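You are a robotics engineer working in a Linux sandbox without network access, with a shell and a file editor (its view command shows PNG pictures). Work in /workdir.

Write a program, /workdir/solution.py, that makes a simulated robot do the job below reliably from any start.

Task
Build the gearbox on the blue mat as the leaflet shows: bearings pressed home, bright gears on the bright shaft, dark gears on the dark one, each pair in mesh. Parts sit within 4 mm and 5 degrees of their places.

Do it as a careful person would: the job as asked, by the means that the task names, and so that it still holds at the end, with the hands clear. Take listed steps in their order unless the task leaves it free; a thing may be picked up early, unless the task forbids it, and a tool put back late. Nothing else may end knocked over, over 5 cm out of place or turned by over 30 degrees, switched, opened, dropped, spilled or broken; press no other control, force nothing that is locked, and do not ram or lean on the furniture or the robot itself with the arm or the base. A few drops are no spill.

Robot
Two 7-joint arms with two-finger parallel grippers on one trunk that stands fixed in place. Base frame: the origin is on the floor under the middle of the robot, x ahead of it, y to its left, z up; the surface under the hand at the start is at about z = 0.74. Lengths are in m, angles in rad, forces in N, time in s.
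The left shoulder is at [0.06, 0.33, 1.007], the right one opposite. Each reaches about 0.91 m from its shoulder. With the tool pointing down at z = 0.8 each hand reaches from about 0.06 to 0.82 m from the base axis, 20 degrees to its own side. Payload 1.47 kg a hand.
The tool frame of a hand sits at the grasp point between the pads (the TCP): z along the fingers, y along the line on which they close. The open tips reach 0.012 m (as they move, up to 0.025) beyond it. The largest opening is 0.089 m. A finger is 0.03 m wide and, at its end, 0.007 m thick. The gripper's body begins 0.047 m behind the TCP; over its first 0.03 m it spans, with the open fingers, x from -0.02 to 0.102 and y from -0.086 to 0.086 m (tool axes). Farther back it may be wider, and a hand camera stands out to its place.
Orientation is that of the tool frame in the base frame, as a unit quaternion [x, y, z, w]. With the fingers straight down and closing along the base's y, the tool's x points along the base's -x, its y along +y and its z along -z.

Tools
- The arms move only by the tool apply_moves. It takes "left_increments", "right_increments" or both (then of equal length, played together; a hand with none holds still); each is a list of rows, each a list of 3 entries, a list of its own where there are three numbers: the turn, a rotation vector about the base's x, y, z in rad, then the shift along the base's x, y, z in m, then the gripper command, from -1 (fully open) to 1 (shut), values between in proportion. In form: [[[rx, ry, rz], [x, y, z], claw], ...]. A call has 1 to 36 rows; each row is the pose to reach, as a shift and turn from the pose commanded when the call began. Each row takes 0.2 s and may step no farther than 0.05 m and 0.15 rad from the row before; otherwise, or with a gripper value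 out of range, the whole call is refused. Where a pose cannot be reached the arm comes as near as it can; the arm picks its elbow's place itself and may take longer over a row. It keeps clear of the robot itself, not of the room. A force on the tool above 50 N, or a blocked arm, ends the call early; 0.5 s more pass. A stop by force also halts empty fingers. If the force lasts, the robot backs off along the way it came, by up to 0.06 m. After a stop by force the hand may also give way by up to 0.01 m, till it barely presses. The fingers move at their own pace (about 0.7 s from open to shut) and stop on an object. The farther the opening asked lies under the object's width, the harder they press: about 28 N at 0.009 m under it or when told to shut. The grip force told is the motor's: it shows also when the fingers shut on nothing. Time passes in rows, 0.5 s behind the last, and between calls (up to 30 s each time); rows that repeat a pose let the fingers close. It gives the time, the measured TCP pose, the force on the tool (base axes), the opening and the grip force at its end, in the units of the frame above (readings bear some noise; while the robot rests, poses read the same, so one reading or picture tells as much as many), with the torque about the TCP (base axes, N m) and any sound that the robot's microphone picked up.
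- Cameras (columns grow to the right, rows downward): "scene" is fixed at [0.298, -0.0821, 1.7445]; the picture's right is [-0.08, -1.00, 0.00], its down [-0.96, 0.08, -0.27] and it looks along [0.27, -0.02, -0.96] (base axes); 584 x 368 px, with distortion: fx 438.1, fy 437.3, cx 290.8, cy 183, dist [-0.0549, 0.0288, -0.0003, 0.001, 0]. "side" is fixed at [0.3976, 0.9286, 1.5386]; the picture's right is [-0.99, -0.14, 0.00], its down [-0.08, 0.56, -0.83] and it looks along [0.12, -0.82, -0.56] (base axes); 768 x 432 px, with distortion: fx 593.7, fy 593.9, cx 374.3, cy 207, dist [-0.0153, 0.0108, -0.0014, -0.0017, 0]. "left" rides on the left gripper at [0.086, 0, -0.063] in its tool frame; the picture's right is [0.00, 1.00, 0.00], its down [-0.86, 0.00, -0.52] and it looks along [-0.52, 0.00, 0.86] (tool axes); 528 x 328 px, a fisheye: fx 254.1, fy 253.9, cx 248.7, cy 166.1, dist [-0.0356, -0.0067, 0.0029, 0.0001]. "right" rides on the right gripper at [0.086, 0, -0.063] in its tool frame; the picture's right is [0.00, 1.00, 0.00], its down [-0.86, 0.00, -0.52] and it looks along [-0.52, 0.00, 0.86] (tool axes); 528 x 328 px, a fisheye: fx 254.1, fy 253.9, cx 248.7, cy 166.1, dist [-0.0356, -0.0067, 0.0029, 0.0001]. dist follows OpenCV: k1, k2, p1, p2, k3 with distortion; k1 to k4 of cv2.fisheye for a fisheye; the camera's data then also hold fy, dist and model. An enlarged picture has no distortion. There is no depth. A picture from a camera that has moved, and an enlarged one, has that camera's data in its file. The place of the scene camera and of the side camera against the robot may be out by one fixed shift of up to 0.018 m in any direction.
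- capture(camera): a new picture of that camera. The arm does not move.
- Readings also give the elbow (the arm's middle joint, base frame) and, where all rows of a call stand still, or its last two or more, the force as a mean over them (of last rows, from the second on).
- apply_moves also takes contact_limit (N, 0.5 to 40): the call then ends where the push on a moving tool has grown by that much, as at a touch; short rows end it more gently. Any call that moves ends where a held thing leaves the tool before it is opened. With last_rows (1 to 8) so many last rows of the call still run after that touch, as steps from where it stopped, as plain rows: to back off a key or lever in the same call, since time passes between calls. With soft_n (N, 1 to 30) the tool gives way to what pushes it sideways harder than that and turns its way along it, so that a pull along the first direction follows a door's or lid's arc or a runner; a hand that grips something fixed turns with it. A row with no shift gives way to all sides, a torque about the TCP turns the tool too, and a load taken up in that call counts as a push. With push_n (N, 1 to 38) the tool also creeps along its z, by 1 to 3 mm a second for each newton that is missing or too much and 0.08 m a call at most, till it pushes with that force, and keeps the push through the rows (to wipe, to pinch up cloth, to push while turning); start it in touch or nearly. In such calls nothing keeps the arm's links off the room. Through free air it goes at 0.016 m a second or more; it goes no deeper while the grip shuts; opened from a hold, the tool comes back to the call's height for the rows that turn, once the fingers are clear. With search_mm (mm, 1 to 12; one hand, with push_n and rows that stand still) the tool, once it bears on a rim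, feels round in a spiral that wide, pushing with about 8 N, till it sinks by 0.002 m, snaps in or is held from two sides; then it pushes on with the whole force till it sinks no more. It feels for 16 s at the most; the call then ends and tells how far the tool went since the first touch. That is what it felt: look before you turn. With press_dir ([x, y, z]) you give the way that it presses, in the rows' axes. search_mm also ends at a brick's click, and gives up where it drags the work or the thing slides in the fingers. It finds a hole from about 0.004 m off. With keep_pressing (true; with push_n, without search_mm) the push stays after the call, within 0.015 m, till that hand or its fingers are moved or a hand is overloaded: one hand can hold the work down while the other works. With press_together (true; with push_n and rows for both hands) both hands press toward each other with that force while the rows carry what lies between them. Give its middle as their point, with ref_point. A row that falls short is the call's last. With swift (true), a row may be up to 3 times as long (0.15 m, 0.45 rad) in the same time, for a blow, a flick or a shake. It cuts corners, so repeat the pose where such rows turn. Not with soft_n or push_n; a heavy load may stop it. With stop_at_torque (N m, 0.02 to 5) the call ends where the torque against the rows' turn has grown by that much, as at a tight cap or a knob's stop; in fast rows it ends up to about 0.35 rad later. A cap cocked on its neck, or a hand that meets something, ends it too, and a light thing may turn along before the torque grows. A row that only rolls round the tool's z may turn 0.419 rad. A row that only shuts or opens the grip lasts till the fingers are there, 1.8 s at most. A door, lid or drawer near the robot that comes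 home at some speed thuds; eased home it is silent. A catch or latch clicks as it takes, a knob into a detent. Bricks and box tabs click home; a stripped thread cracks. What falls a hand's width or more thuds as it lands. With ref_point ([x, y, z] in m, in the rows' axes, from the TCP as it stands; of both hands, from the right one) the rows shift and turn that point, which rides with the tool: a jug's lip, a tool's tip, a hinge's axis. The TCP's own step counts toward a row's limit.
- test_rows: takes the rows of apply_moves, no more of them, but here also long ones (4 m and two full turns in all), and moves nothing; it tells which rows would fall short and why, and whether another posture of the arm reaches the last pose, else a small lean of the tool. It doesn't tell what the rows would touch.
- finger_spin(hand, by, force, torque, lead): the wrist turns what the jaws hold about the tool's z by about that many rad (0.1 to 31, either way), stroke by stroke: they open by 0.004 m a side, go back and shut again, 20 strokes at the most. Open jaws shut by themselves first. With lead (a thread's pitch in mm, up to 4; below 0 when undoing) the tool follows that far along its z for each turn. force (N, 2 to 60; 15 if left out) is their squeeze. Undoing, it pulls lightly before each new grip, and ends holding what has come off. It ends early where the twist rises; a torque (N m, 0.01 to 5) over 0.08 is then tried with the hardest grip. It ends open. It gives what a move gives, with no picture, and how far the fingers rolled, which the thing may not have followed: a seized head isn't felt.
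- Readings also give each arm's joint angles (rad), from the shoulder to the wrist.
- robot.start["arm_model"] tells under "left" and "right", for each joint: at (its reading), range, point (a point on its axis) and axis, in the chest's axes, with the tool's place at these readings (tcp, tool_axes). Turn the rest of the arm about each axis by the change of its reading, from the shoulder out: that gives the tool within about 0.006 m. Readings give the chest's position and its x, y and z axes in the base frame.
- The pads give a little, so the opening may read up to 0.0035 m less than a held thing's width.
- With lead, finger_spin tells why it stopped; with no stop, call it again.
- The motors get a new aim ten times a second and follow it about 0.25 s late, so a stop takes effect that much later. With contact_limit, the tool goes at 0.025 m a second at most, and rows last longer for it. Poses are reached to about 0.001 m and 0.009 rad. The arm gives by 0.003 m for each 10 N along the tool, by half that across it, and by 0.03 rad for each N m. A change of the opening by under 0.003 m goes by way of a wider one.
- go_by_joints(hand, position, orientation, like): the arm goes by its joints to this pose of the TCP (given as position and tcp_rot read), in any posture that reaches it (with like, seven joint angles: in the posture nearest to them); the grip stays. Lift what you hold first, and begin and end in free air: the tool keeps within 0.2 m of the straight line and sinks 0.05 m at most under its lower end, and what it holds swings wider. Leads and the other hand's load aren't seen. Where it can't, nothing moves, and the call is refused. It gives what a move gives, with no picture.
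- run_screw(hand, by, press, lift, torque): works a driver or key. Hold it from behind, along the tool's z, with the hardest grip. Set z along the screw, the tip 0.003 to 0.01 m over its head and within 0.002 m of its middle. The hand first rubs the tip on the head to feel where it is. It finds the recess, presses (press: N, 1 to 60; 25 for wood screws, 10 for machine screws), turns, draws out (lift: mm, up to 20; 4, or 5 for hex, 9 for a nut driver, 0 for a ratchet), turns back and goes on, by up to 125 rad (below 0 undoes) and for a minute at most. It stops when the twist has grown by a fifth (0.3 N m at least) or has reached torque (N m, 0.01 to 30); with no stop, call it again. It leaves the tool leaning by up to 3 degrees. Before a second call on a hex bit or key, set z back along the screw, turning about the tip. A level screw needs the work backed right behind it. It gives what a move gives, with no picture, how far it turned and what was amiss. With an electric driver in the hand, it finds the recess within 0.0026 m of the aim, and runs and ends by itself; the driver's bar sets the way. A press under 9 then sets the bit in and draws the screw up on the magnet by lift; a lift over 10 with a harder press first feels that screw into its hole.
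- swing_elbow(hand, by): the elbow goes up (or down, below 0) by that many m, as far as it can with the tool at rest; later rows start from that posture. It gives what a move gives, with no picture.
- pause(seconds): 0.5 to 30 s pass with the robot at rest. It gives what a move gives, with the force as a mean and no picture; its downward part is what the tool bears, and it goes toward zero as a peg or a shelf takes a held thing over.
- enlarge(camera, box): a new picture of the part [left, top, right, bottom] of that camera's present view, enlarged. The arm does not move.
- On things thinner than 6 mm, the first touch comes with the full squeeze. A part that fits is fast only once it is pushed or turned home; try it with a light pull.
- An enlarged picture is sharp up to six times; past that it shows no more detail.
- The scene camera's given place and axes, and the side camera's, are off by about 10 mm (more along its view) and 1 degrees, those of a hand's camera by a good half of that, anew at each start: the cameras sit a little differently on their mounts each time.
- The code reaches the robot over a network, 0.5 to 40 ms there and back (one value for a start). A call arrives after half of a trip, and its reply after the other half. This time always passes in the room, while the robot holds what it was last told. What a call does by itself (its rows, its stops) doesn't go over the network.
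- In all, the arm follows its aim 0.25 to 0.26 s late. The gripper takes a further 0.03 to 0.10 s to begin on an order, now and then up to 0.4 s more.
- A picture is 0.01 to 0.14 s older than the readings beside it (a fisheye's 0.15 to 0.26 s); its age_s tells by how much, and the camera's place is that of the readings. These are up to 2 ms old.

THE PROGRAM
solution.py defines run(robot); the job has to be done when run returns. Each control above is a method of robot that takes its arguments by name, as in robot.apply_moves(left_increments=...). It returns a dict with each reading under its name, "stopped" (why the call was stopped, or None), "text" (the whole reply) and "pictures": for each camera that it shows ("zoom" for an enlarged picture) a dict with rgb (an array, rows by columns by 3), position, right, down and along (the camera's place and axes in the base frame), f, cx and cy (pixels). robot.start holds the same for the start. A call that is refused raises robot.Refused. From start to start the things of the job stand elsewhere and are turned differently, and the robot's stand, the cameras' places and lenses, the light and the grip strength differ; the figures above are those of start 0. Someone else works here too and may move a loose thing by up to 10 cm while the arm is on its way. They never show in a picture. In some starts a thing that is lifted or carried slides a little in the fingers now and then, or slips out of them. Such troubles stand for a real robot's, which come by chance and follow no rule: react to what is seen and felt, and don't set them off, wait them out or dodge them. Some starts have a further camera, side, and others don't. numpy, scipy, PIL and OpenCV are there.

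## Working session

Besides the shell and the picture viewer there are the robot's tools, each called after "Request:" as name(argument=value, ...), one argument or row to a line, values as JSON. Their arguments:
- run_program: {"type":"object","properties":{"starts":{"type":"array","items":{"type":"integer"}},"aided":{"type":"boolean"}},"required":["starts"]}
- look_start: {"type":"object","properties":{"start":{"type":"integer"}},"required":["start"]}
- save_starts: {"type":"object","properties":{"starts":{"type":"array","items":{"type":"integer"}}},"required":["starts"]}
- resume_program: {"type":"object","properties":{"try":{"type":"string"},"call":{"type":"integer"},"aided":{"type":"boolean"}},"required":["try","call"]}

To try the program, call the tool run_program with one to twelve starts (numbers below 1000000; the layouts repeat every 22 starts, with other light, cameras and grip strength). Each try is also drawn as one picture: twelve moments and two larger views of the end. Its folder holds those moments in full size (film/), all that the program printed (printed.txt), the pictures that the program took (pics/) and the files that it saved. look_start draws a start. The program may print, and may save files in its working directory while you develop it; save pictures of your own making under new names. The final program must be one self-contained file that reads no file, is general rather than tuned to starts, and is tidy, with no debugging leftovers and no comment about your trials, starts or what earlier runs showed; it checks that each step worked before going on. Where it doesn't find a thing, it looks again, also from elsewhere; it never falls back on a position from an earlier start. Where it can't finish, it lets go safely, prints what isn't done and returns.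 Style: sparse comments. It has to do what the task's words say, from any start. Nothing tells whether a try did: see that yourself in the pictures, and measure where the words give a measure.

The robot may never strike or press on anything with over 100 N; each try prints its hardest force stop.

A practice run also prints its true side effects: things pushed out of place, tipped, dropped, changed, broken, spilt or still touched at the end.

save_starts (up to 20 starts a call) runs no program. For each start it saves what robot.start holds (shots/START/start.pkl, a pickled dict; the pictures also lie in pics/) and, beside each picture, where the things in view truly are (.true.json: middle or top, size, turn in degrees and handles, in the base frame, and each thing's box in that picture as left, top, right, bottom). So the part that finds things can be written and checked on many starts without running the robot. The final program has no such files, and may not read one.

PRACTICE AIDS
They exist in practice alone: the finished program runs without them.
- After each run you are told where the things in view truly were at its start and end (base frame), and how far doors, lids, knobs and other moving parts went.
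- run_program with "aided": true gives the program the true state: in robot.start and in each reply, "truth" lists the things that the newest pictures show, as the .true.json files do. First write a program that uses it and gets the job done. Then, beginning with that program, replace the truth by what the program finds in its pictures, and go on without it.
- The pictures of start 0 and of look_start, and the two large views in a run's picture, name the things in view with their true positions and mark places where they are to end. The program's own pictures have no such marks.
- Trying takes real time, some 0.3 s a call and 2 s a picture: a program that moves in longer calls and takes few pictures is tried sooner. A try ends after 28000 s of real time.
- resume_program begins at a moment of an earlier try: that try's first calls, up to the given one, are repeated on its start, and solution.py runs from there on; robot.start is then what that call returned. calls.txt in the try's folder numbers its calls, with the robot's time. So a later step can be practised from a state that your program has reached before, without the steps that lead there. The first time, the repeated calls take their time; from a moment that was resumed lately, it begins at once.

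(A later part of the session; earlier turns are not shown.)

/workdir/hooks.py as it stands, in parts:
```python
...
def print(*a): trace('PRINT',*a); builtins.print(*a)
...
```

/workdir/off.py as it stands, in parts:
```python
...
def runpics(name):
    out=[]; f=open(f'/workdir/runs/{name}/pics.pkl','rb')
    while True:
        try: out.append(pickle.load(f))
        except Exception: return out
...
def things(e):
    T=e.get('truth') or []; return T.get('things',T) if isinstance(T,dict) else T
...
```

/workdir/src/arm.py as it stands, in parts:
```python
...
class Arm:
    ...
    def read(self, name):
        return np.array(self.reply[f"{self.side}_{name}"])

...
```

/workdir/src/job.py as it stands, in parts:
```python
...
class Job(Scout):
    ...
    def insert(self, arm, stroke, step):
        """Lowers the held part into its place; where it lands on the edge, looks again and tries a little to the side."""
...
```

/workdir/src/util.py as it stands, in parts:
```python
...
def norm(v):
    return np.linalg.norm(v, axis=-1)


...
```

View /workdir/tmp/m.png

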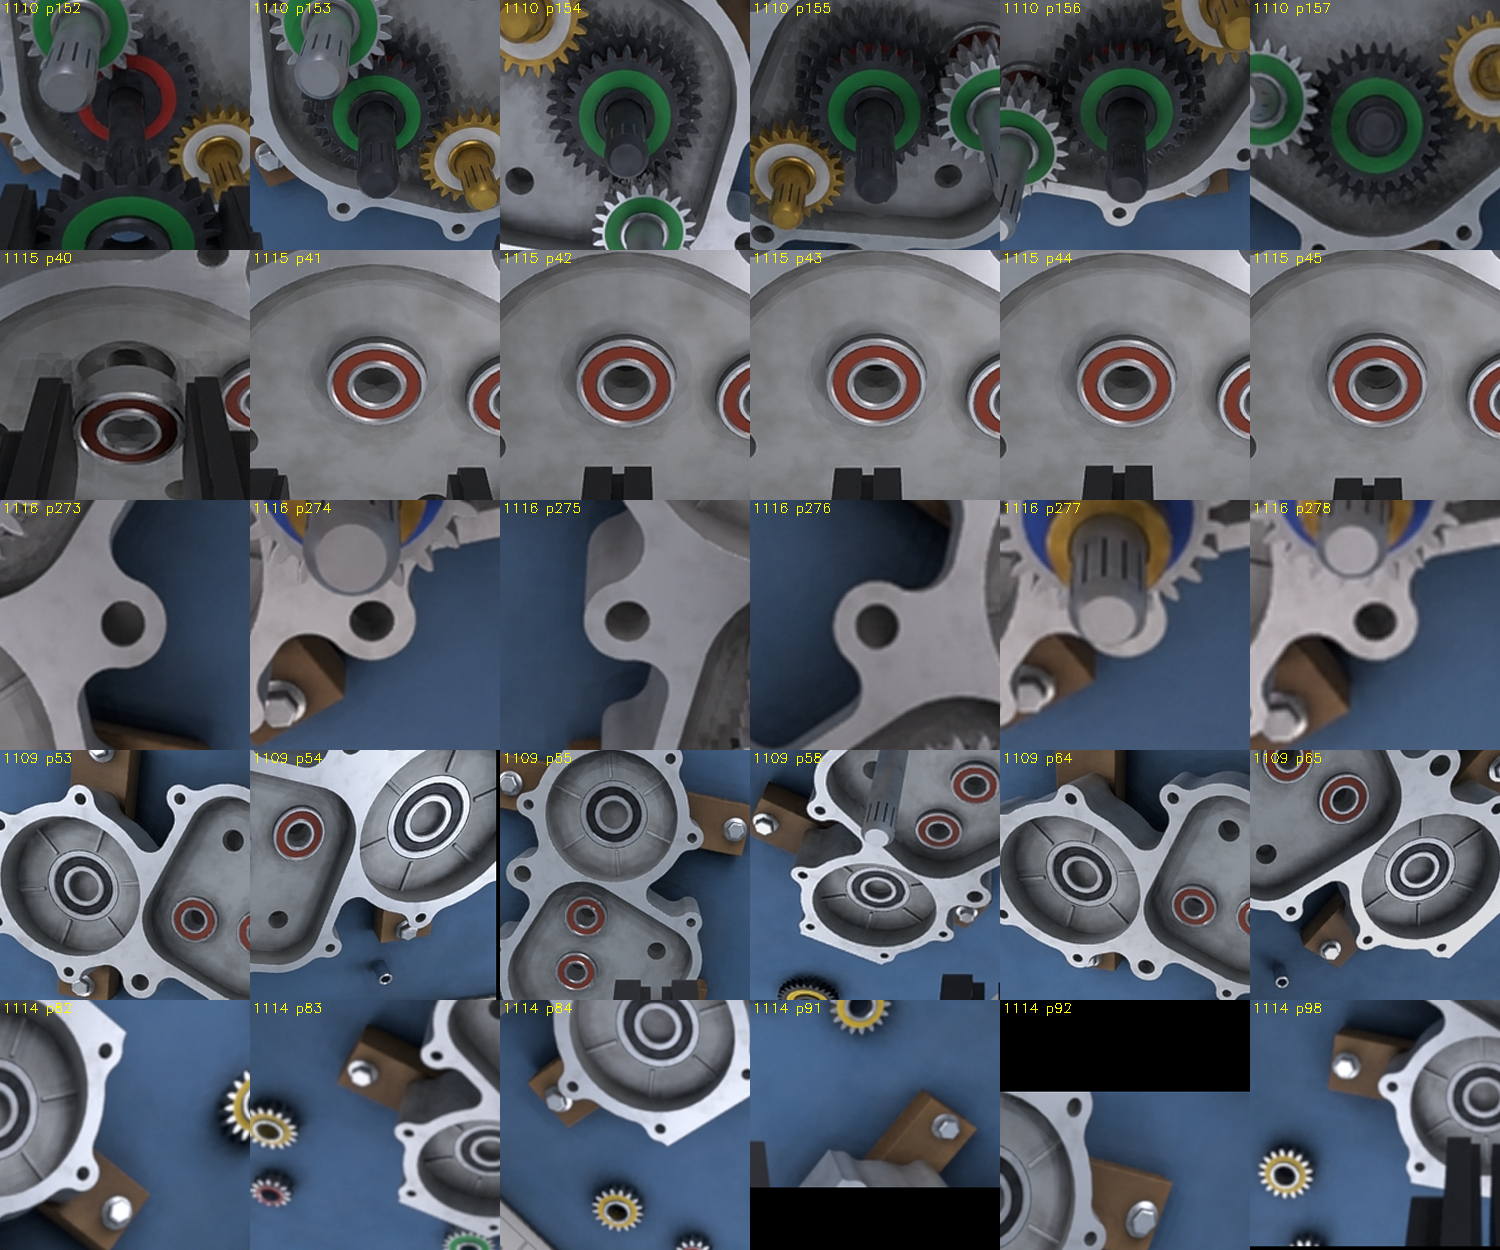

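```bash
cd /workdir && grep -n -A32 'DROP dyellow' runs/040_start1110/log.txt | grep -v ' loose ' | cut -c1-200; grep -n 'heard' runs/040_start1115/log.txt | head -12 | cut -c1-170; grep -h 'pressed' runs/037*/log.txt | cut -c1-90 | head -16; cat > tmp/tt.py <<'EOF'
import sys; sys.path.insert(0,'/workdir')
exec(open('/workdir/off.py').read())
for name,word,a,b in (('1109','bright shaft',52,252),('1114','bright shaft',81,370),('1110','dark yellow',120,160),('1116','dark yellow',173,501),('1116','dowel',318,420),('1115','earing',30,50)):
    E=runpics('040_start'+name); last=None; print(name,word)
    for i in range(a,min(b,len(E))+1):
        for t in things(E[i-1]):
            if word in t['name'] and (last is None or min(norm(np.array(t['centre'])-l) for l in last)>0.004):
                last=(last or [])[-1:]+[np.array(t['centre'])]; print('  ',i,(np.array(t['centre'])*1e3).round(),t.get('tilt'))
EOF
timeout 300 python tmp/tt.py | head -90
```

```text
244:926s #398 p116 DROP dyellow@[ 587.2 -153.2  898.4] 6 8
245-929s #401 p116 PRINT The dark yellow gear: dropped on purpose.
246-930s #402 p116 STEP dark yellow gear 1
247-930s #402 p116 search 0 1.00 ['dark yellow gear'] 0
249-931s #404 p117 search 1 0.67 ['dark yellow gear'] 0
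251-936s #406 p118 search 2 0.54 ['dark yellow gear'] 0
252-936s #406 p118 combed dyellow@[507.8 -48.8 752.7]ax[-0.39  0.    0.92] s0.95x2
253-957s #412 p121 examined dyellow@[507.8 -48.8 752.7]ax[-0.39  0.    0.92] s0.95x2 -> dyellow@[508.1 -49.1 752.7]ax[-0.39  0.    0.92] s0.82x3 dyellow@[508.  -48.9 753. ]ax[-0.39 -0.01  0.92] s0.81x
254-965s #418 p124 examined dyellow@[508.1 -49.1 752.7]ax[-0.39  0.    0.92] s0.80x3 -> dyellow@[508.2 -49.1 752.7]ax[-0.39  0.    0.92] s0.79x3 dyellow@[508.1 -49.  753.2]ax[-0.38 -0.01  0.92] s0.83x
255-965s #418 p124 plan dyellow@[508.1 -49.  753.2]ax[-0.38 -0.01  0.92] s0.83x3 right c0.6 [c0.5 yaw0.02 p0.39 o62 d0.0] [c0.1 yaw1.18 p-0.00 o56 d0.0] held[ 0.  0. 25.] p0.00 out[-1.  3.] to [ 603. 
256-971s #421 p125 hover dyellow@[508.3 -48.9 753.3]ax[-0.38 -0.01  0.92] s0.81x1 [0.23 0.15 0.14]
257-971s #421 p125 joints [-0.06 -0.02  0.05 -0.   -0.09  0.    0.07] [ 1.24  0.48 -0.6   2.32  0.08  0.12 -2.49]
258-975s #423 p125 gripped 51.70 51.80 [-0.3 -0.2  0.7] [ 1.23  0.48 -0.59  2.31  0.05  0.12 -2.48]
259-975s #424 p126 held [-0.49 -0.   -1.38] look 0.92 [-0.78  0.32  0.46] -0.72
260-989s #432 p127   truth dark yellow-ringed gear [-5.38  0.33  5.25] tilt 1
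261-989s #432 p127 load 0.92 0.43 0.57 [-4.58  0.08  4.21] -2.55
262-989s #433 p128   truth dark yellow-ringed gear [-5.38  0.32  5.15] tilt 1
263-989s #434 p129   truth dark yellow-ringed gear [-5.37  0.28  5.26] tilt 1
264-989s #434 p129 slipped dyellow@[ 603.8 -165.6  891.9] s0.85x1 0.78 [-4.74  0.06  5.49] 1.02
265-989s #434 p129 replanned [c0.0 yaw1.44 p0.01 o56 d0.0] dyellow@[ 602.9 -170.1  803.1]
266-992s #436 p130 load 0.78 0.80 0.82 [-0.02 -0.04  0.06] 0.04
267-994s #438 p131 case offset [ 0.75  0.13  0.8  -0.28] 136 0.98
268-999s #439 p131 lowered False 0.00 [0.13 0.19 0.2 ] [-0.28  0.65 -0.04]
269-999s #439 p131 PRINT The dark yellow gear: it slipped out of the fingers.
270-1004s #441 p131 STEP dark yellow gear 2
271-1004s #442 p132 case offset [ 0.33 -0.07 -0.19 -0.68] 175 0.97
272-1004s #442 p132 above dyellow@[ 602.8 -170.1  804.4] s0.21x1 [-0.07  0.07  1.29]
273-1009s #444 p133 case offset [ 0.34  0.06  0.09 -0.42] 168 0.98
274-1009s #444 p133 above dyellow@[ 603.  -170.4  801.4] s0.34x1 [ 0.09 -0.3  -1.69]
275-1009s #444 p133 STEP bright green gear 0
65:208s #104 p34   > apply_moves  ['heard: thud']
83:259s #139 p42 pressed -2.86 [-2.8 -0.9  9.4] heard: thud
87:268s #145 p44 pressed -3.01 [-4.9 -2.4 10.3] heard: thud
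91:278s #151 p46 pressed -3.31 [-5.6 -1.5 10. ] heard: thud
414:1296s #398 p150   > apply_moves  ['heard: thud']
463:1469s #488 p176   > apply_moves  ['heard: thud']
526:1723s #582 p207   > apply_moves  ['heard: thud']
670:2166s #803 p273   > apply_moves  ['heard: thud']
712:2334s #865 p292   > apply_moves  ['heard: thud']
759:2489s #937 p313   > apply_moves  ['heard: thud']
155s #74 p28 pressed -4.46 [-4.5 -1.9  9.7] heard: snap
228s #120 p39 pressed -3.80 [-3.9 -0.2  9.2] heard: snapheard: snap
132s #65 p23 pressed -4.42 [-4.8 -2.1 10.6] heard: snap
176s #95 p31 pressed -4.61 [-6.9 -1.6 10.9] heard: snapheard: snap
141s #67 p24 pressed -4.45 [-5.6 -1.2  8.9] heard: snap
193s #98 p32 pressed -4.31 [-1.4 -0.4  7.7] heard: snapheard: snap
227s #90 p35 pressed -3.87 [-2.  -0.4  8.9] heard: snap
276s #129 p47 pressed -4.19 [-5.5 -0.7  9.4] heard: snapheard: snap
171s #80 p27 pressed -3.31 [-6.7 -1.3 10.5] heard: snap
210s #109 p36 pressed -4.32 [-2.4 -1.2  9.9] heard: snapheard: snap
193s #82 p32 pressed -3.43 [-5.1 -2.5 11.6] heard: snap
235s #115 p42 pressed -3.39 [-0.8  0.4  0.9] heard: snapheard: snap
131s #68 p22 pressed -3.84 [-5.8 -2.5 10.6] heard: snap
183s #106 p33 pressed -4.04 [-5.4 -0.6  8.7] heard: snapheard: snap
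1109 bright shaft
   52 [ 721. -242.  796.] 1
   53 [ 659. -138.  829.] 0
   191 [625. -43. 800.] 90
1114 bright shaft
   81 [ 703. -273.  796.] 1
   82 [ 635. -162.  829.] 0
   161 [ 714. -113.  748.] 92
   354 [668. -24. 759.] 74
1110 dark yellow
   120 [509. -49. 753.] 23
   127 [ 604. -165.  892.] 1
   130 [ 603. -171.  896.] 0
   131 [ 550. -369.  766.] 94
   132 [ 598. -472.  746.] 180
1116 dark yellow
   173 [604.  96. 746.] 180
   176 [759. 786. 766.] 90
   177 [ 773. 1359.  766.] 90
   178 [ 773. 1455.  763.] 90
1116 dowel
   318 [ 489. -107.  750.] 0
   318 [599. -59. 777.] 90
   320 [ 496. -105.  745.] 90
   343 [550. -71. 763.] 95
   343 [599. -59. 777.] 90
   361 [ 526. -124.  745.] 90
   371 [ 563. -105.  899.] 180
   371 [599. -59. 777.] 90
   372 [ 562. -106.  813.] 180
   373 [ 563. -105.  804.] 180
   373 [599. -59. 777.] 90
1115 earing
```

```bash
cd /workdir && sed -n 18,63p runs/040_start1115/log.txt | grep -v ' loose ' | cut -c1-170; grep -n 'pressed' runs/040*/log.txt runs/03[3-6]*/log.txt | cut -c6-110 | grep -v 'snap$' | head -30; sed -n 1,58p src/case.py
```

```text
79s #33 p14 search 5 0.16 ['bright shaft', 'dark shaft', 'spindle'] 2
85s #35 p15 search 6 0.16 ['spindle'] 0
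85s #35 p15 search 7 0.15 ['spindle'] 0
88s #37 p16 search 8 0.11 ['spindle'] 1
92s #39 p17 STEP bearing 0
96s #41 p18 plan bearing@[786.1 -73.5 745.3] s0.87x6 right c1.9 [c0.7 yaw3.53 p-0.25 o38 d0.0] [c1.3 yaw5.10 p-0.25 o32 d6.0] held[ 3.  0. 30.] p-0.25 out[0. 0.] to [654.
107s #44 p19 hover bearing@[785.9 -73.3 745.3] s0.79x1 [-0.17  0.13  0.  ]
107s #44 p19 joints [-0.   -0.01  0.01  0.01 -0.   -0.01  0.  ] [ 0.32  1.12  0.03  0.96 -0.01  0.81 -0.06]
111s #46 p19 gripped 28.10 28.00 [0.6 1.2 0.1] [ 0.32  1.12  0.03  0.95 -0.01  0.81 -0.06]
111s #47 p20 held [-0.42 -0.    1.08] look 0.79 [ 0.87 -0.14 -1.33] -1.39
117s #50 p20 DROP bearing@[726.  -81.6 867.2]ax[0.04 0.06 1.  ] 1 4
120s #53 p20 PRINT The bearing: dropped on purpose.
121s #54 p20 STEP bearing 1
121s #54 p20 search 0 1.00 ['bearing'] 0
125s #58 p22 plan bearing@[ 806.4 -108.1  745.3] s0.89x2 right c2.2 [c1.0 yaw3.40 p-0.40 o38 d0.0] [c1.2 yaw1.96 p-0.40 o32 d4.5] held[-10.   0.  29.] p-0.40 out[0. 0.] t
134s #61 p23 hover bearing@[ 806.5 -108.7  745.3] s0.84x1 [ 0.12 -0.57  0.  ]
134s #61 p23 joints [-0.01 -0.    0.03  0.   -0.04 -0.    0.02] [ 0.29  1.08  0.    1.1  -0.03  0.57  0.05]
138s #63 p23 gripped 28.10 28.00 [-0.4  0.1 -0.5] [ 0.29  1.08  0.    1.08 -0.03  0.57  0.06]
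138s #64 p24 held [-1.74  0.    0.44] look 0.69 [ 0.55 -0.04 -1.28] 0.09
142s #65 p24 replanned [c0.9 yaw1.96 p-0.40 o32 d3.0] bearing@[654.4 -80.1 777.3]
148s #71 p25 load 0.69 0.53 0.58 [ 0.13  0.02 -0.07] -1.14
150s #73 p26 case offset [ 0.17  0.69  0.48 -1.83] 114 0.95
153s #74 p26 lowered False 0.00 [ 1.51  1.71 -3.7 ] [-1.35  1.8   1.84]
157s #77 p27 case offset [ 0.06  0.5   0.2  -2.17] 137 0.98
157s #77 p27 above bearing@[654.8 -81.2 781.1] s0.72x1 [ 0.38 -1.07  3.88]
160s #80 p28 case offset [ 0.15  0.38  0.57 -0.65] 168 0.95
165s #82 p28 pressed -6.13 [ 0.6 -0.1  2.6] 
168s #84 p29 case offset [ 0.11  0.18  0.3  -0.6 ] 168 0.95
168s #84 p29 above bearing@[654.3 -80.5 777.8] s0.71x1 [-0.06 -0.41  0.53]
169s #86 p30 case offset [ 0.27  0.2   0.5  -0.92] 168 0.95
174s #88 p30 pressed -2.69 [-2.3 -1.7  8.3] 
177s #90 p31 case offset [ 0.16  0.03  0.42 -0.29] 168 0.94
177s #90 p31 above bearing@[654.4 -80.6 777.7] s0.72x1 [-0.01 -0.43  0.49]
177s #90 p31 STEP bearing 0
180s #92 p32 plan bearing@[ 506.4 -379.5  745.3] s0.76x3 right c0.9 [c0.5 yaw0.79 p-0.00 o38 d0.0] [c0.4 yaw0.92 p-0.00 o32 d3.0] held[ 0.  0. 30.] p0.00 out[0. 0.] to [ 
194s #95 p33 hover bearing@[ 506.5 -379.3  745.7] s0.75x1 [0.09 0.17 0.42]
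194s #95 p33 joints [-0.01 -0.01  0.02 -0.   -0.02 -0.    0.01] [ 0.87  0.51 -0.96  2.29  0.69  0.67  1.75]
198s #97 p33 gripped 27.30 28.00 [ 0.  -0.5  0.6] [ 0.87  0.51 -0.96  2.29  0.69  0.67  1.76]
198s #98 p34 held [-0.57  0.    0.59] look 0.54 [ 0.51 -0.13 -0.83] -0.12
040_start1109/log.txt:46:183s #73 p25 pressed -10.13 [0.7 0.7 0.3] 
040_start1114/log.txt:113:477s #194 p65 pressed -2.29 [-4.6 -1.1 10.3] 
040_start1114/log.txt:117:486s #200 p67 pressed -1.98 [-4.9 -2.4 11.3] 
040_start1114/log.txt:133:525s #228 p75 pressed -2.55 [-2.8 -0.4 10.2] 
040_start1114/log.txt:137:534s #234 p77 pressed -2.35 [-3.2 -1.3  8.7] 
040_start1115/log.txt:50:165s #82 p28 pressed -6.13 [ 0.6 -0.1  2.6] 
040_start1115/log.txt:54:174s #88 p30 pressed -2.69 [-2.3 -1.7  8.3] 
040_start1115/log.txt:83:259s #139 p42 pressed -2.86 [-2.8 -0.9  9.4] heard: thud
040_start1115/log.txt:87:268s #145 p44 pressed -3.01 [-4.9 -2.4 10.3] heard: thud
040_start1115/log.txt:91:278s #151 p46 pressed -3.31 [-5.6 -1.5 10. ] heard: thud
040_start1116/log.txt:426:1548s #503 p167 pressed -15.42 [0.  0.2 0.3] heard: snapheard: snapheard: thud
# The case in mm: origin on the table under the bright shaft, the dark shaft toward -y.
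RIM, FLOOR, UNDERSIDE = 54, 38, 17
BRIGHT_SEAT, DARK_SEAT, DRUM_HOLE, SPINDLE_HOLE = (0, 0), (0, -39.74), (50.1, -15.05), (27.4, -78.9)
DOWEL_HOLES = ((-41.08, 24.11), (55.2, -100.47))
BOLT_HOLES = ((33.03, 108.24), (-20.99, 108.22), (55.09, 66.21), (-43.06, 66.21), (66.15, 14.12), (78.22, -50.08),
              (12.06, -112.47), (-32.1, -82.28), (-51.21, -28.07))
RIM_HOLES = [(*hole, 5.05) for hole in DOWEL_HOLES] + [(*hole, 2.84) for hole in BOLT_HOLES]
CRANK = (5.9, 68.3)
CHAMBER = np.array([(*BRIGHT_SEAT, 26.5), (*DARK_SEAT, 42), (*SPINDLE_HOLE, 28), (*DRUM_HOLE, 23)])
CLAMPS = (72.6, -62.4)


class Frame:
    """Something that stands on the table; pose is its x, y, z and yaw. Its own places are in mm."""

    def __init__(self, pose):
        self.pose = np.array(pose)
        self.turn = turn_of(self.pose[3] * UP)

    def spot(self, place, height=0):
        return self.pose[:3] + self.turn @ [*place, height] * MM

    def lay(self, points, tangents):
        return self.pose[:3] + points @ self.turn.T * MM, tangents @ self.turn.T

    def local(self, points):
        return np.moveaxis((points - self.pose[:3]) @ self.turn / MM, -1, 0)


def rim_holes():
    return [circle(np.array([x, y, RIM]), radius, 24) for x, y, radius in RIM_HOLES]


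def chamber_corners(grown=0.0):
    outward = heading(around(360))
    widest = CHAMBER[(outward[:, :2] @ CHAMBER[:, :2].T + CHAMBER[:, 2]).argmax(1)]
    return widest[:, :2] + (widest[:, 2:] + grown) * outward[:, :2]


def rim_outline():
    corners = np.concatenate([chamber_corners(), chamber_corners()[:1]])
    length = np.concatenate([[0], np.cumsum(norm(np.diff(corners, axis=0)))])
    stops = np.linspace(0, length[-1], 160, endpoint=False)
    wall = np.stack([*(np.interp(stops, length, column) for column in corners.T), np.full(160, RIM)], 1)
    crank = circle(np.array([*CRANK, RIM]), 38.7, 100)
    return joined([(wall, unit(np.roll(wall, -1, 0) - np.roll(wall, 1, 0))), crank, *rim_holes()])


class CaseShape:
    """Distances in plan (mm) to the case's walls, its body, the clamps' bolts and their bars."""
    HALF, STEP = 190, 0.5

    def __init__(self):
        x, y, _ = np.moveaxis(square_grid(0, self.HALF, self.STEP), -1, 0)

        def disc(place, radius):
            return np.hypot(x - place[0], y - place[1]) < radius
```

```bash
cd /workdir; ls; wc -l src/*.py; cat build.py; cat src/job.py
```

```text
build.py
c1.py
dev.py
ed.py
final_0845.py
hooks.py
mock.py
off.py
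old
pics
runs
shots
solution.py
src
src_bak_0815
src_bak_0950
start0
tmp
   276 src/arm.py
   133 src/bench.py
   141 src/case.py
    15 src/head.py
   387 src/job.py
    99 src/kin.py
   178 src/parts.py
   176 src/picture.py
   252 src/plan.py
   240 src/scout.py
   394 src/sight.py
    44 src/util.py
  2335 total
import sys,re
parts=[open(f'/workdir/src/{f}.py').read().strip('\n') for f in ('head','util','kin','picture','case','parts','bench','sight','arm','plan','scout','job')]
s=parts[0]+'\n'+parts[1]+'\n\n\n'+'\n\n\n'.join(parts[2:])+'\n'
if 'final' in sys.argv: s=''.join(l for l in s.splitlines(True) if not l.lstrip().startswith('trace('))
else: s+='\n\n'+open('/workdir/hooks.py').read()+(open(sys.argv[1]).read() if sys.argv[1:] else '')
compile(s,'solution.py','exec'); open('/workdir/solution.py','w').write(s); print(len(s.splitlines()),'lines')
@dataclass(frozen=True)
class Step:
    """One part's place in mm: its foot when home, where it enters, and how far it may sink by itself."""
    kind: Kind
    place: tuple
    foot: float
    mouth: float
    drop: float


def gear_pair(level):
    return [Step(BRIGHT_GEARS[level], BRIGHT_SEAT, 45 + 12 * level, 124, 9), Step(DARK_GEARS[level], DARK_SEAT, 45 + 12 * level, 114, 9)]


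STEPS = [Step(BEARING, BRIGHT_SEAT, 32, 38, 7.5), Step(BEARING, DARK_SEAT, 32, 38, 7.5),
         Step(BRIGHT_SHAFT, BRIGHT_SEAT, 22, 42, 3), Step(DARK_SHAFT, DARK_SEAT, 22, 42, 3), Step(SPINDLE, SPINDLE_HOLE, 22, 38, 6),
         *gear_pair(0), Step(PINION, SPINDLE_HOLE, 45, 84, 9), *gear_pair(1), *gear_pair(2), *gear_pair(3),
         Step(COLLAR, BRIGHT_SEAT, 93, 124, 6), Step(COLLAR, DARK_SEAT, 93, 114, 6), Step(DRUM, DRUM_HOLE, 22, 38, 6),
         *(Step(DOWEL, hole, 45, RIM, 4.5) for hole in DOWEL_HOLES)]
PECKS = ((0, 0), (0, 0), (1, 0), (-1, 0), (0, 0.5), (0, -0.5), (1, 0.5), (-1, -0.5), (2, 0), (-2, 0),
         (0, 0), (1, -0.5), (-1, 0.5), (0, 1), (0, -1), (3, 0), (-3, 0))


def between_pads(part):
    """A part in the tool frame, centred and squared as the fingers hold it."""
    part = replace(part, foot=part.foot * [1, 0, 1], axis=unit(part.axis * [1, 0, 1]))
    return part.flipped() if part.axis[2] > 0 and not part.kind.long else part


class Job(Scout):
    def __init__(self, robot):
        super().__init__(robot)
        self.todo = list(STEPS)
        self.let_go = None  # where the last part left the fingers

    def home(self, step):
        return Part(step.kind, self.bench.case.spot(step.place, step.foot), UP)

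    # ---- choosing how to move a part

    def relay(self, part, best=None):
        """The better of best and the plans that put the part down where it can be taken well."""
        rests = [(cost, rest) for cost, rest in self.bench.rests(part)
                 if norm(rest.centre - part.centre) > 0.02 or norm(rest.axis - part.axis) > 0.5]
        for arm, penalty in ((self.right, 2.0), (self.left, 3.0)):
            plan = plan_move(arm, part, rests, 0.003, (best.cost if best else 14.0) - penalty, self.failed_at(part))
            best = replace(plan, cost=plan.cost + penalty) if plan else best
        return best

    def plan(self, part, step):
        """Straight to its place if that can be done well, else by way of a rest; else a neighbour out of the way."""
        best = self.relay(part, plan_move(self.right, part, [(0, self.home(step))], step.drop * MM, 8.0, self.failed_at(part)))
        for other in sorted(self.bench.loose, key=lambda each: each.gap(part.skin()).min()):
            if best is None and other is not part and other.sure and other.gap(part.skin()).min() < 0.04:
                best = self.relay(other)
        return best

    # ---- taking and carrying

    def load_look(self, arm, guess, picture=None, freedom=1.0):
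        """The held part as the hand's camera shows it, in the tool frame; with no freedom, the guess is only scored."""
        kind = guess.kind
        picture = picture or arm.picture(guess.carried(*arm.pose()).centre, 0.01 + max(0.0005 * kind.height, 0.001 * kind.radius))
        position, rotation = picture.tool()
        freedoms = freedom * ways_in_fingers(rotation)
        fit = fit_shape(self.bench, guess.carried(position, rotation), [picture], freedoms, span=0.003 * freedom, close=True)
        if fit is None:
            return replace(guess, sights=((0, picture.eye),)), picture
        return replace(fit.relative(position, rotation), sights=fit.sights), picture

    def approach(self, arm, stroke, part):
        """Brings the hand over a part; gives how far the part is then seen from where it was thought to be."""
        self.failures.append((part, stroke.rotation))  # taken back once the grip or the drag has worked
        self.use(arm).set_opening(stroke.opening)
        self.examined, self.recent = None, []
        arm.hover(stroke)
        picture = arm.picture(part.centre, 0.03 + 0.0005 * part.kind.height)
        flat, tall = part.upright and not part.kind.long, part.upright and part.kind.long
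        found = fit_shape(self.bench, part.moved(np.median(self.bench.lifts) * UP), [picture], ways_on_table(part), part, 0.004 * flat)
        trace("hover", found, found and (found.centre - part.centre) * 1e3)
        if found and found.score < (0.25 if part.upright else 0.1):
            self.lose(part)
            raise Trouble("it is not where it was seen")
        return (found.centre - part.centre) * ([0.5, 0.5, 1] if tall else 1) if found and found.score > 0.25 else np.zeros(3)

    def drag(self, part):
        """Draws a part that can't be taken where it is into the open, with the finger tips on top of it."""
        for arm in (self.right, self.left):
            if plan := plan_drag(arm, part, tried_at(self.drags, part)[:-1] + self.failed_at(part)):
                break
        else:
            self.failures += [(part, np.zeros((3, 3)))] * 2
            raise Trouble("there is no room to take hold of it")
        stroke, shift = plan
        down = stroke.position + self.approach(arm, stroke, part) - arm.pose()[0]
        self.drags.append((part, stroke.rotation))
        if not arm.slide(at_height(down, 0), (down[2] + 0.004) * UP, (-0.008 * UP, 0.001), contact_limit=2):
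            self.lose(part)
        elif arm.pose()[0][2] < stroke.position[2] + (0.002 if part.upright else 0.008):
            self.failures.pop()
            arm.slide((-0.0017 * UP, 0.001), (shift, 0.0015), contact_limit=12)
            self.bench.loose[self.bench.loose.index(part)] = stroke.target
        trace("dragged", stroke, shift * 1e3, (arm.read("position") - stroke.position) * 1e3, arm.read("ft_force"))
        arm.back_to_hover((0.004 * UP, 0.001))

    def pick(self, plan):
        arm, stroke, part = plan.arm, plan.pick, plan.part
        moved = self.approach(arm, stroke, part)
        shift = stroke.position + moved - arm.pose()[0]
        trace("joints", arm.read("joint angles") - stroke.joints, arm.kinematics.slid(arm.read("joint angles")[None], shift)[0])
        if arm.slide(at_height(shift, 0), shift[2] * UP, contact_limit=6) and arm.pose()[0][2] > stroke.position[2] + 0.0025:
            raise Trouble("the fingers met something on the way down")
        arm.make_good()
        arm.set_opening(max(plan.width - 0.01, 0))
        width = float(arm.read("grip_width"))
        trace("gripped", width * 1e3, plan.width * 1e3, arm.read("ft_force"), arm.read("joint angles"))
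        if not -0.0035 < width - plan.width < 0.002:
            arm.set_opening(stroke.opening)
            raise Trouble("the fingers did not close on it")
        self.failures.pop()
        self.bench.loose.remove(part)
        arm.held, arm.width = stroke.held, plan.width
        arm.held_look, picture = self.load_look(arm, stroke.held)
        arm.held = between_pads(stroke.target.moved(moved).relative(*picture.tool()))
        trace("held", (arm.held.centre - stroke.held.centre) * 1e3, "look", arm.held_look.score, (arm.held_look.centre - arm.held.centre) * 1e3, math.degrees(pitch_of(arm.held_look) - pitch_of(arm.held)))
        if arm.back_to_hover((0.002 * UP, 0.002), (plan.way_out, 0.004), (0.004 * UP, 0.002)):
            raise Trouble("it slipped in the fingers")

    def check_load(self, arm):
        """Corrects how the part sits in the fingers, by what has changed since it was gripped."""
        if not arm.pinches():
            raise Trouble("it slipped out of the fingers")
        before = arm.held_look
        now, picture = self.load_look(arm, before)
        same = self.load_look(arm, before, picture, 0)[0]
        trace("load", before.score, same.score, now.score, (now.centre - before.centre) * 1e3, math.degrees(pitch_of(now) - pitch_of(before)))
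        if same.score > max(0.7 * before.score, now.score - 0.08, 0.3):
            return
        if now.score < max(0.9 * before.score, 0.4):
            rough = slipped_pose(self.bench, before.carried(*arm.pose()), arm.picture())
            other = rough and self.load_look(arm, rough.relative(*arm.pose()))[0]
            trace("slipped", rough, other and other.score, other and (other.centre - before.centre) * 1e3, other and math.degrees(pitch_of(other) - pitch_of(before)))
            now = other if other and other.score > now.score + 0.05 else now
        if now.score > max(same.score + 0.08, 0.25):
            shift, turn = now.centre - before.centre, np.cross(before.axis, now.axis)
            if now.kind is DOWEL:  # too small to show its distance and its lean well, so taken to slide straight down
                up, across = UP @ arm.rotation, unit(np.cross(before.centre - CAMERA_PLACE, [0, 1, 0]))
                shift, turn = up * (shift @ across) * (up @ across) / ((up @ across) ** 2 + 0.05), np.zeros(3)
            arm.held = between_pads(arm.held.moved(shift, turn) if norm(now.axis - before.axis) < 0.15 else now)
            arm.held_look = now

    def bring(self, arm, stroke, targets, most_drop):
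        """Carries the part to above one of the targets, anew whenever it has shifted in the fingers."""
        for _ in range(4):
            if stroke is None or arm.held.differs(stroke.held):
                stroke = plan_place(arm, arm.held, arm.width, targets, most_drop, near=arm.rotation)
                trace("replanned", stroke, stroke and stroke.target)
                if stroke is None:
                    raise Trouble("it sits badly in the fingers")
            arm.hover(stroke)
            self.check_load(arm)
            if not arm.held.differs(stroke.held):
                return stroke
        raise Trouble("it does not stay put in the fingers")

    def lower(self, arm, goal, mouth, force):
        """Lowers the held part's foot to goal, slowly where it enters; gives how far it stopped short."""
        shift = goal - arm.load().foot
        free = float(np.clip(arm.load().foot[2] - mouth - 0.002, 0, max(-shift[2], 0)))
        slow = min(0.005, -shift[2] - free)
        arm.slide(at_height(shift, 0), -free * UP, (-slow * UP, 0.001), (shift[2] + free + slow) * UP, contact_limit=force)
        trace("lowered", bool(arm.reply["stopped"]), (arm.load().foot[2] - goal[2]) * 1e3, arm.read("ft_force") @ arm.rotation, (arm.read("position") - arm.pose()[0]) * 1e3)
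        if not arm.pinches():
            raise Trouble("it slipped out of the fingers")
        give = arm.read("position")[2] - arm.pose()[0][2]
        return arm.load().foot[2] - goal[2] + max(give - 0.002, 0)

    def release(self, arm):
        self.let_go = arm.load()
        arm.set_opening(arm.width + RELEASE)
        arm.held = None
        arm.back_to_hover((0.004 * UP, 0.002))

    def put_down(self, arm, stroke=None):
        rests = self.bench.rests(arm.load())
        rest = self.bring(arm, stroke, rests, 0.003 if stroke else 0.009).target
        self.lower(arm, rest.foot - 0.002 * UP, rest.foot[2] + 0.002, 3)
        self.release(arm)
        if rest.upright or not rest.kind.slender:
            rest = Part(rest.kind, at_height(rest.centre, self.bench.case.pose[2]), UP)
        self.bench.loose.append(replace(rest, sights=((0.5, rest.foot + UP),) * 2))

    def put_down_here(self, arm):
        """The last resort: lowers the load straight down till it bears on something."""
        arm.hover_height = arm.position[2]
        arm.slide((TABLE - 0.003 - arm.load().skin()[:, 2].min()) * UP, contact_limit=3)
        self.release(arm)
        self.lose(self.let_go)

    # ---- fitting

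    def insert(self, arm, stroke, step):
        """Lowers the held part into its place; where it lands on the edge, looks again and tries a little to the side."""
        home, mouth = self.home(step), self.bench.case.spot(step.place, step.mouth)[2]
        stride = 0.0013 if step.kind.long else 0.002
        offset, closing = None, arm.rotation[:, 1]
        arm.slide(min(mouth + 0.01 - arm.load().foot[2], 0) * UP, contact_limit=5)
        for ahead, aside in PECKS:
            picture = arm.picture(at_height(home.foot, max(mouth, home.foot[2] + 0.02)), 0.085)
            offset = case_offset(self.bench, picture, home.foot, arm.load(), offset)
            aim = stride * ahead * np.cross(closing, UP) + (stride * aside - arm.held_look.centre[1]) * closing
            goal = home.foot + offset + aim + (stroke.drop or -0.0007) * UP
            edge = mouth + offset[2]
            short = self.lower(arm, goal, edge, 3 if step.kind is DOWEL else 5)
            if short > 0.0025 and step.kind is DOWEL:
                if self.rub(arm, goal) > 0.003 or goal[2] + short < edge - 0.005:
                    return True
            elif short > 0.0025 and goal[2] + short < edge - 0.002:
                if step.kind.teeth and short < 0.011:
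                    self.twist(arm)
                short = self.lower(arm, at_height(arm.load().foot, goal[2]), math.inf, 8)
            if short < 0.0025 or goal[2] + short < edge - 0.007:
                return True
            arm.slide(max(edge + 0.002 - arm.load().foot[2], 0.003) * UP)
            self.check_load(arm)
            if norm(arm.held.axis - stroke.held.axis) > 0.04:
                break
        arm.back_to_hover()
        return False

    def rub(self, arm, middle):
        """Rubs the held part's foot lightly over the edge in a spiral, so that it finds the hole; gives how far it sank."""
        self.check_load(arm)
        share, level = np.sqrt(np.linspace(0, 1, 36)), arm.read("position")[2]
        spiral = at_height(middle - arm.load().foot, 0) + 0.0017 * share[:, None] * heading(6 * math.pi * share)
        arm.send([(np.zeros(3), shift) for shift in spiral], push_n=3, press_dir=[0, 0, -1])
        arm.adopt_reading()
        trace("rubbed", (level - arm.read("position")[2]) * 1e3, arm.read("ft_force"))
        return level - arm.read("position")[2]

    def twist(self, arm):
        """Turns a gear to and fro on its shaft, so that its teeth find their way between those of its mate."""
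        swing = 0.5 * math.pi / arm.held.kind.teeth
        turns = [angle * swing * UP for angle in (0.5, 1, 0.5, 0, -0.5, -1, -0.5, 0)]
        arm.send([(turn, -0.0003 * row * UP) for row, turn in enumerate(turns, 1)], ref_point=(arm.load().foot - arm.pose()[0]).tolist())
        trace("twisted", arm.read("ft_force"))

    def press(self, part):
        """Presses a part down with the finger tips, astride the shaft if it is on one."""
        arm, top = self.use(self.right), part.at(part.kind.height)
        opening = 0.017 if part.kind.teeth or part.kind is COLLAR else 0.0
        tips = Part(DOWEL, np.array([0, 0, tip_length(opening) + 0.002]), -UP)
        stroke = plan_place(arm, tips, opening, [(0, Part(DOWEL, top, UP))], 0, near=arm.rotation)
        if stroke is None:
            raise Trouble("there is no room to press")
        arm.set_opening(opening)
        arm.hover(stroke)
        shift = stroke.position + case_offset(self.bench, arm.picture(top, 0.085), top) - arm.pose()[0]
        if not arm.slide(at_height(shift, 0), (shift[2] + 0.004) * UP, contact_limit=8):
            arm.slide((-(0.014 if opening == 0 else 0.02) * UP, 0.002), contact_limit=14)
        trace("pressed", (arm.read("position")[2] - stroke.position[2]) * 1e3, arm.read("ft_force"), arm.heard)
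        arm.back_to_hover()

    def seated_part(self, step):
        """The step's part as seen at or over its place, from where the hand is or else from other sides; or None."""
        home, eyes, most = self.home(step), [], (step.mouth - step.foot + 1) * MM
        top = home.at(step.kind.height)
        for view in range(not self.right.hover_height, 4):
            picture = self.look(top, 0.09, 0.2, eyes) if view else self.right.picture(top, 0.085)
            if picture:
                eyes.append(picture.eye)
                if part := seen_above(self.bench, home, picture, most):
                    self.earlier = self.earlier[:5] + self.earlier[5:][-2:] + [picture]
                    return part
        return None

    def seat(self, step):
        """Makes sure that a part which has been let go sits at its place, pressing it where needed."""
        home, snaps = self.home(step), self.right.heard.count("snap")
        for presses in range(4):
            part, self.let_go = self.seated_part(step), None
            if part is None:
                self.lose(home)
                raise Trouble("it is not at its place")
            high = part.foot[2] - home.foot[2]
            if high < 0.0025 and (step.kind is not BEARING or self.right.heard.count("snap") > snaps or (presses > 1 and high < 0.001)):
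                return
            if presses < 3:
                self.let_go = part
                self.press(part)
        self.bench.loose.append(replace(part, sights=((0.6, part.foot + UP),) * 2))
        raise Trouble("it does not sit down")

    def secure_bearings(self):
        """Presses the bearings home again, through their shafts, if one has been heard to come loose."""
        for _ in range(2):
            heard = self.right.heard + self.left.heard
            bearings = [part for part in self.bench.fitted if part.kind is BEARING]
            if "pop" in heard and heard.count("snap") - heard.count("pop") < len(bearings):
                for bearing in bearings:
                    stack = [part for part in self.bench.fitted if norm((part.foot - bearing.foot)[:2]) < 0.001]
                    self.press(max(stack, key=lambda part: part.kind.height))

    def attempt(self, step):
        """Moves the step's part once: to its place (True), or to where it can be taken better."""
        home, let_go, self.let_go = self.home(step), self.let_go, None
        if let_go is None or let_go.kind != step.kind or norm((let_go.centre - home.centre)[:2]) > 0.015:
            self.find_lost()
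            part = self.fresh_part(step.kind, home.foot)
            plan = self.plan(part, step)
            trace("plan", part, plan)
            if plan is None:
                self.drag(part)
                return False
            self.pick(plan)
            arm, stroke = plan.arm, plan.place
            if stroke.target.differs(home):
                self.put_down(arm, stroke)
                return False
            for retry in (True, False):
                stroke = self.bring(arm, stroke, [(0, home)], step.drop * MM)
                if self.insert(arm, stroke, step):
                    break
                if not retry:
                    raise Trouble("it would not go in")
            self.release(arm)
        self.seat(step)
        return True

    def free_hands(self):
        """Brings the hands clear and empty after a trouble."""
        for arm in (self.right, self.left):
            for _ in range(4):
                try:
                    if arm.held is not None:
                        arm.slide(np.zeros(3))
                    if arm.held is not None and not arm.pinches():
                        self.let_go, arm.held = arm.load(), None
                        self.lose(self.let_go)
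                    if arm.back_to_hover():
                        continue
                    if arm.held is not None:
                        self.check_load(arm)
                        self.put_down(arm)
                    break
                except Trouble as trouble:
                    print(f"While putting a part down: {trouble}.")
            if arm.held is not None:
                self.put_down_here(arm)

    def fit(self, step):
        self.wanted = [each.kind for each in self.todo]
        self.searches_left = 2
        for _ in range(18):
            trace("STEP", step.kind.name, _)
            try:
                if self.attempt(step):
                    self.bench.fitted.append(self.home(step))
                    return
            except Trouble as trouble:
                print(f"The {step.kind.name}: {trouble}.")
                self.free_hands()
            if not self.searches_left:
                break
        raise Trouble(f"the {step.kind.name} could not be fitted")

    def build(self):
        self.survey()
        while self.todo:
            self.fit(self.todo[0])
            self.todo.pop(0)
            self.secure_bearings()


def run(robot):
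    job = Job(robot)
    try:
        job.build()
        print("The gearbox is built.")
    except (Trouble, robot.Refused) as trouble:
        print(f"Stopped: {trouble}. Not fitted: {', '.join(step.kind.name for step in job.todo) or 'nothing'}.")
    try:
        job.free_hands()
        job.park(job.right)
        job.park(job.left)
    except (Trouble, robot.Refused) as trouble:
        print(f"The hands could not be withdrawn: {trouble}.")
```

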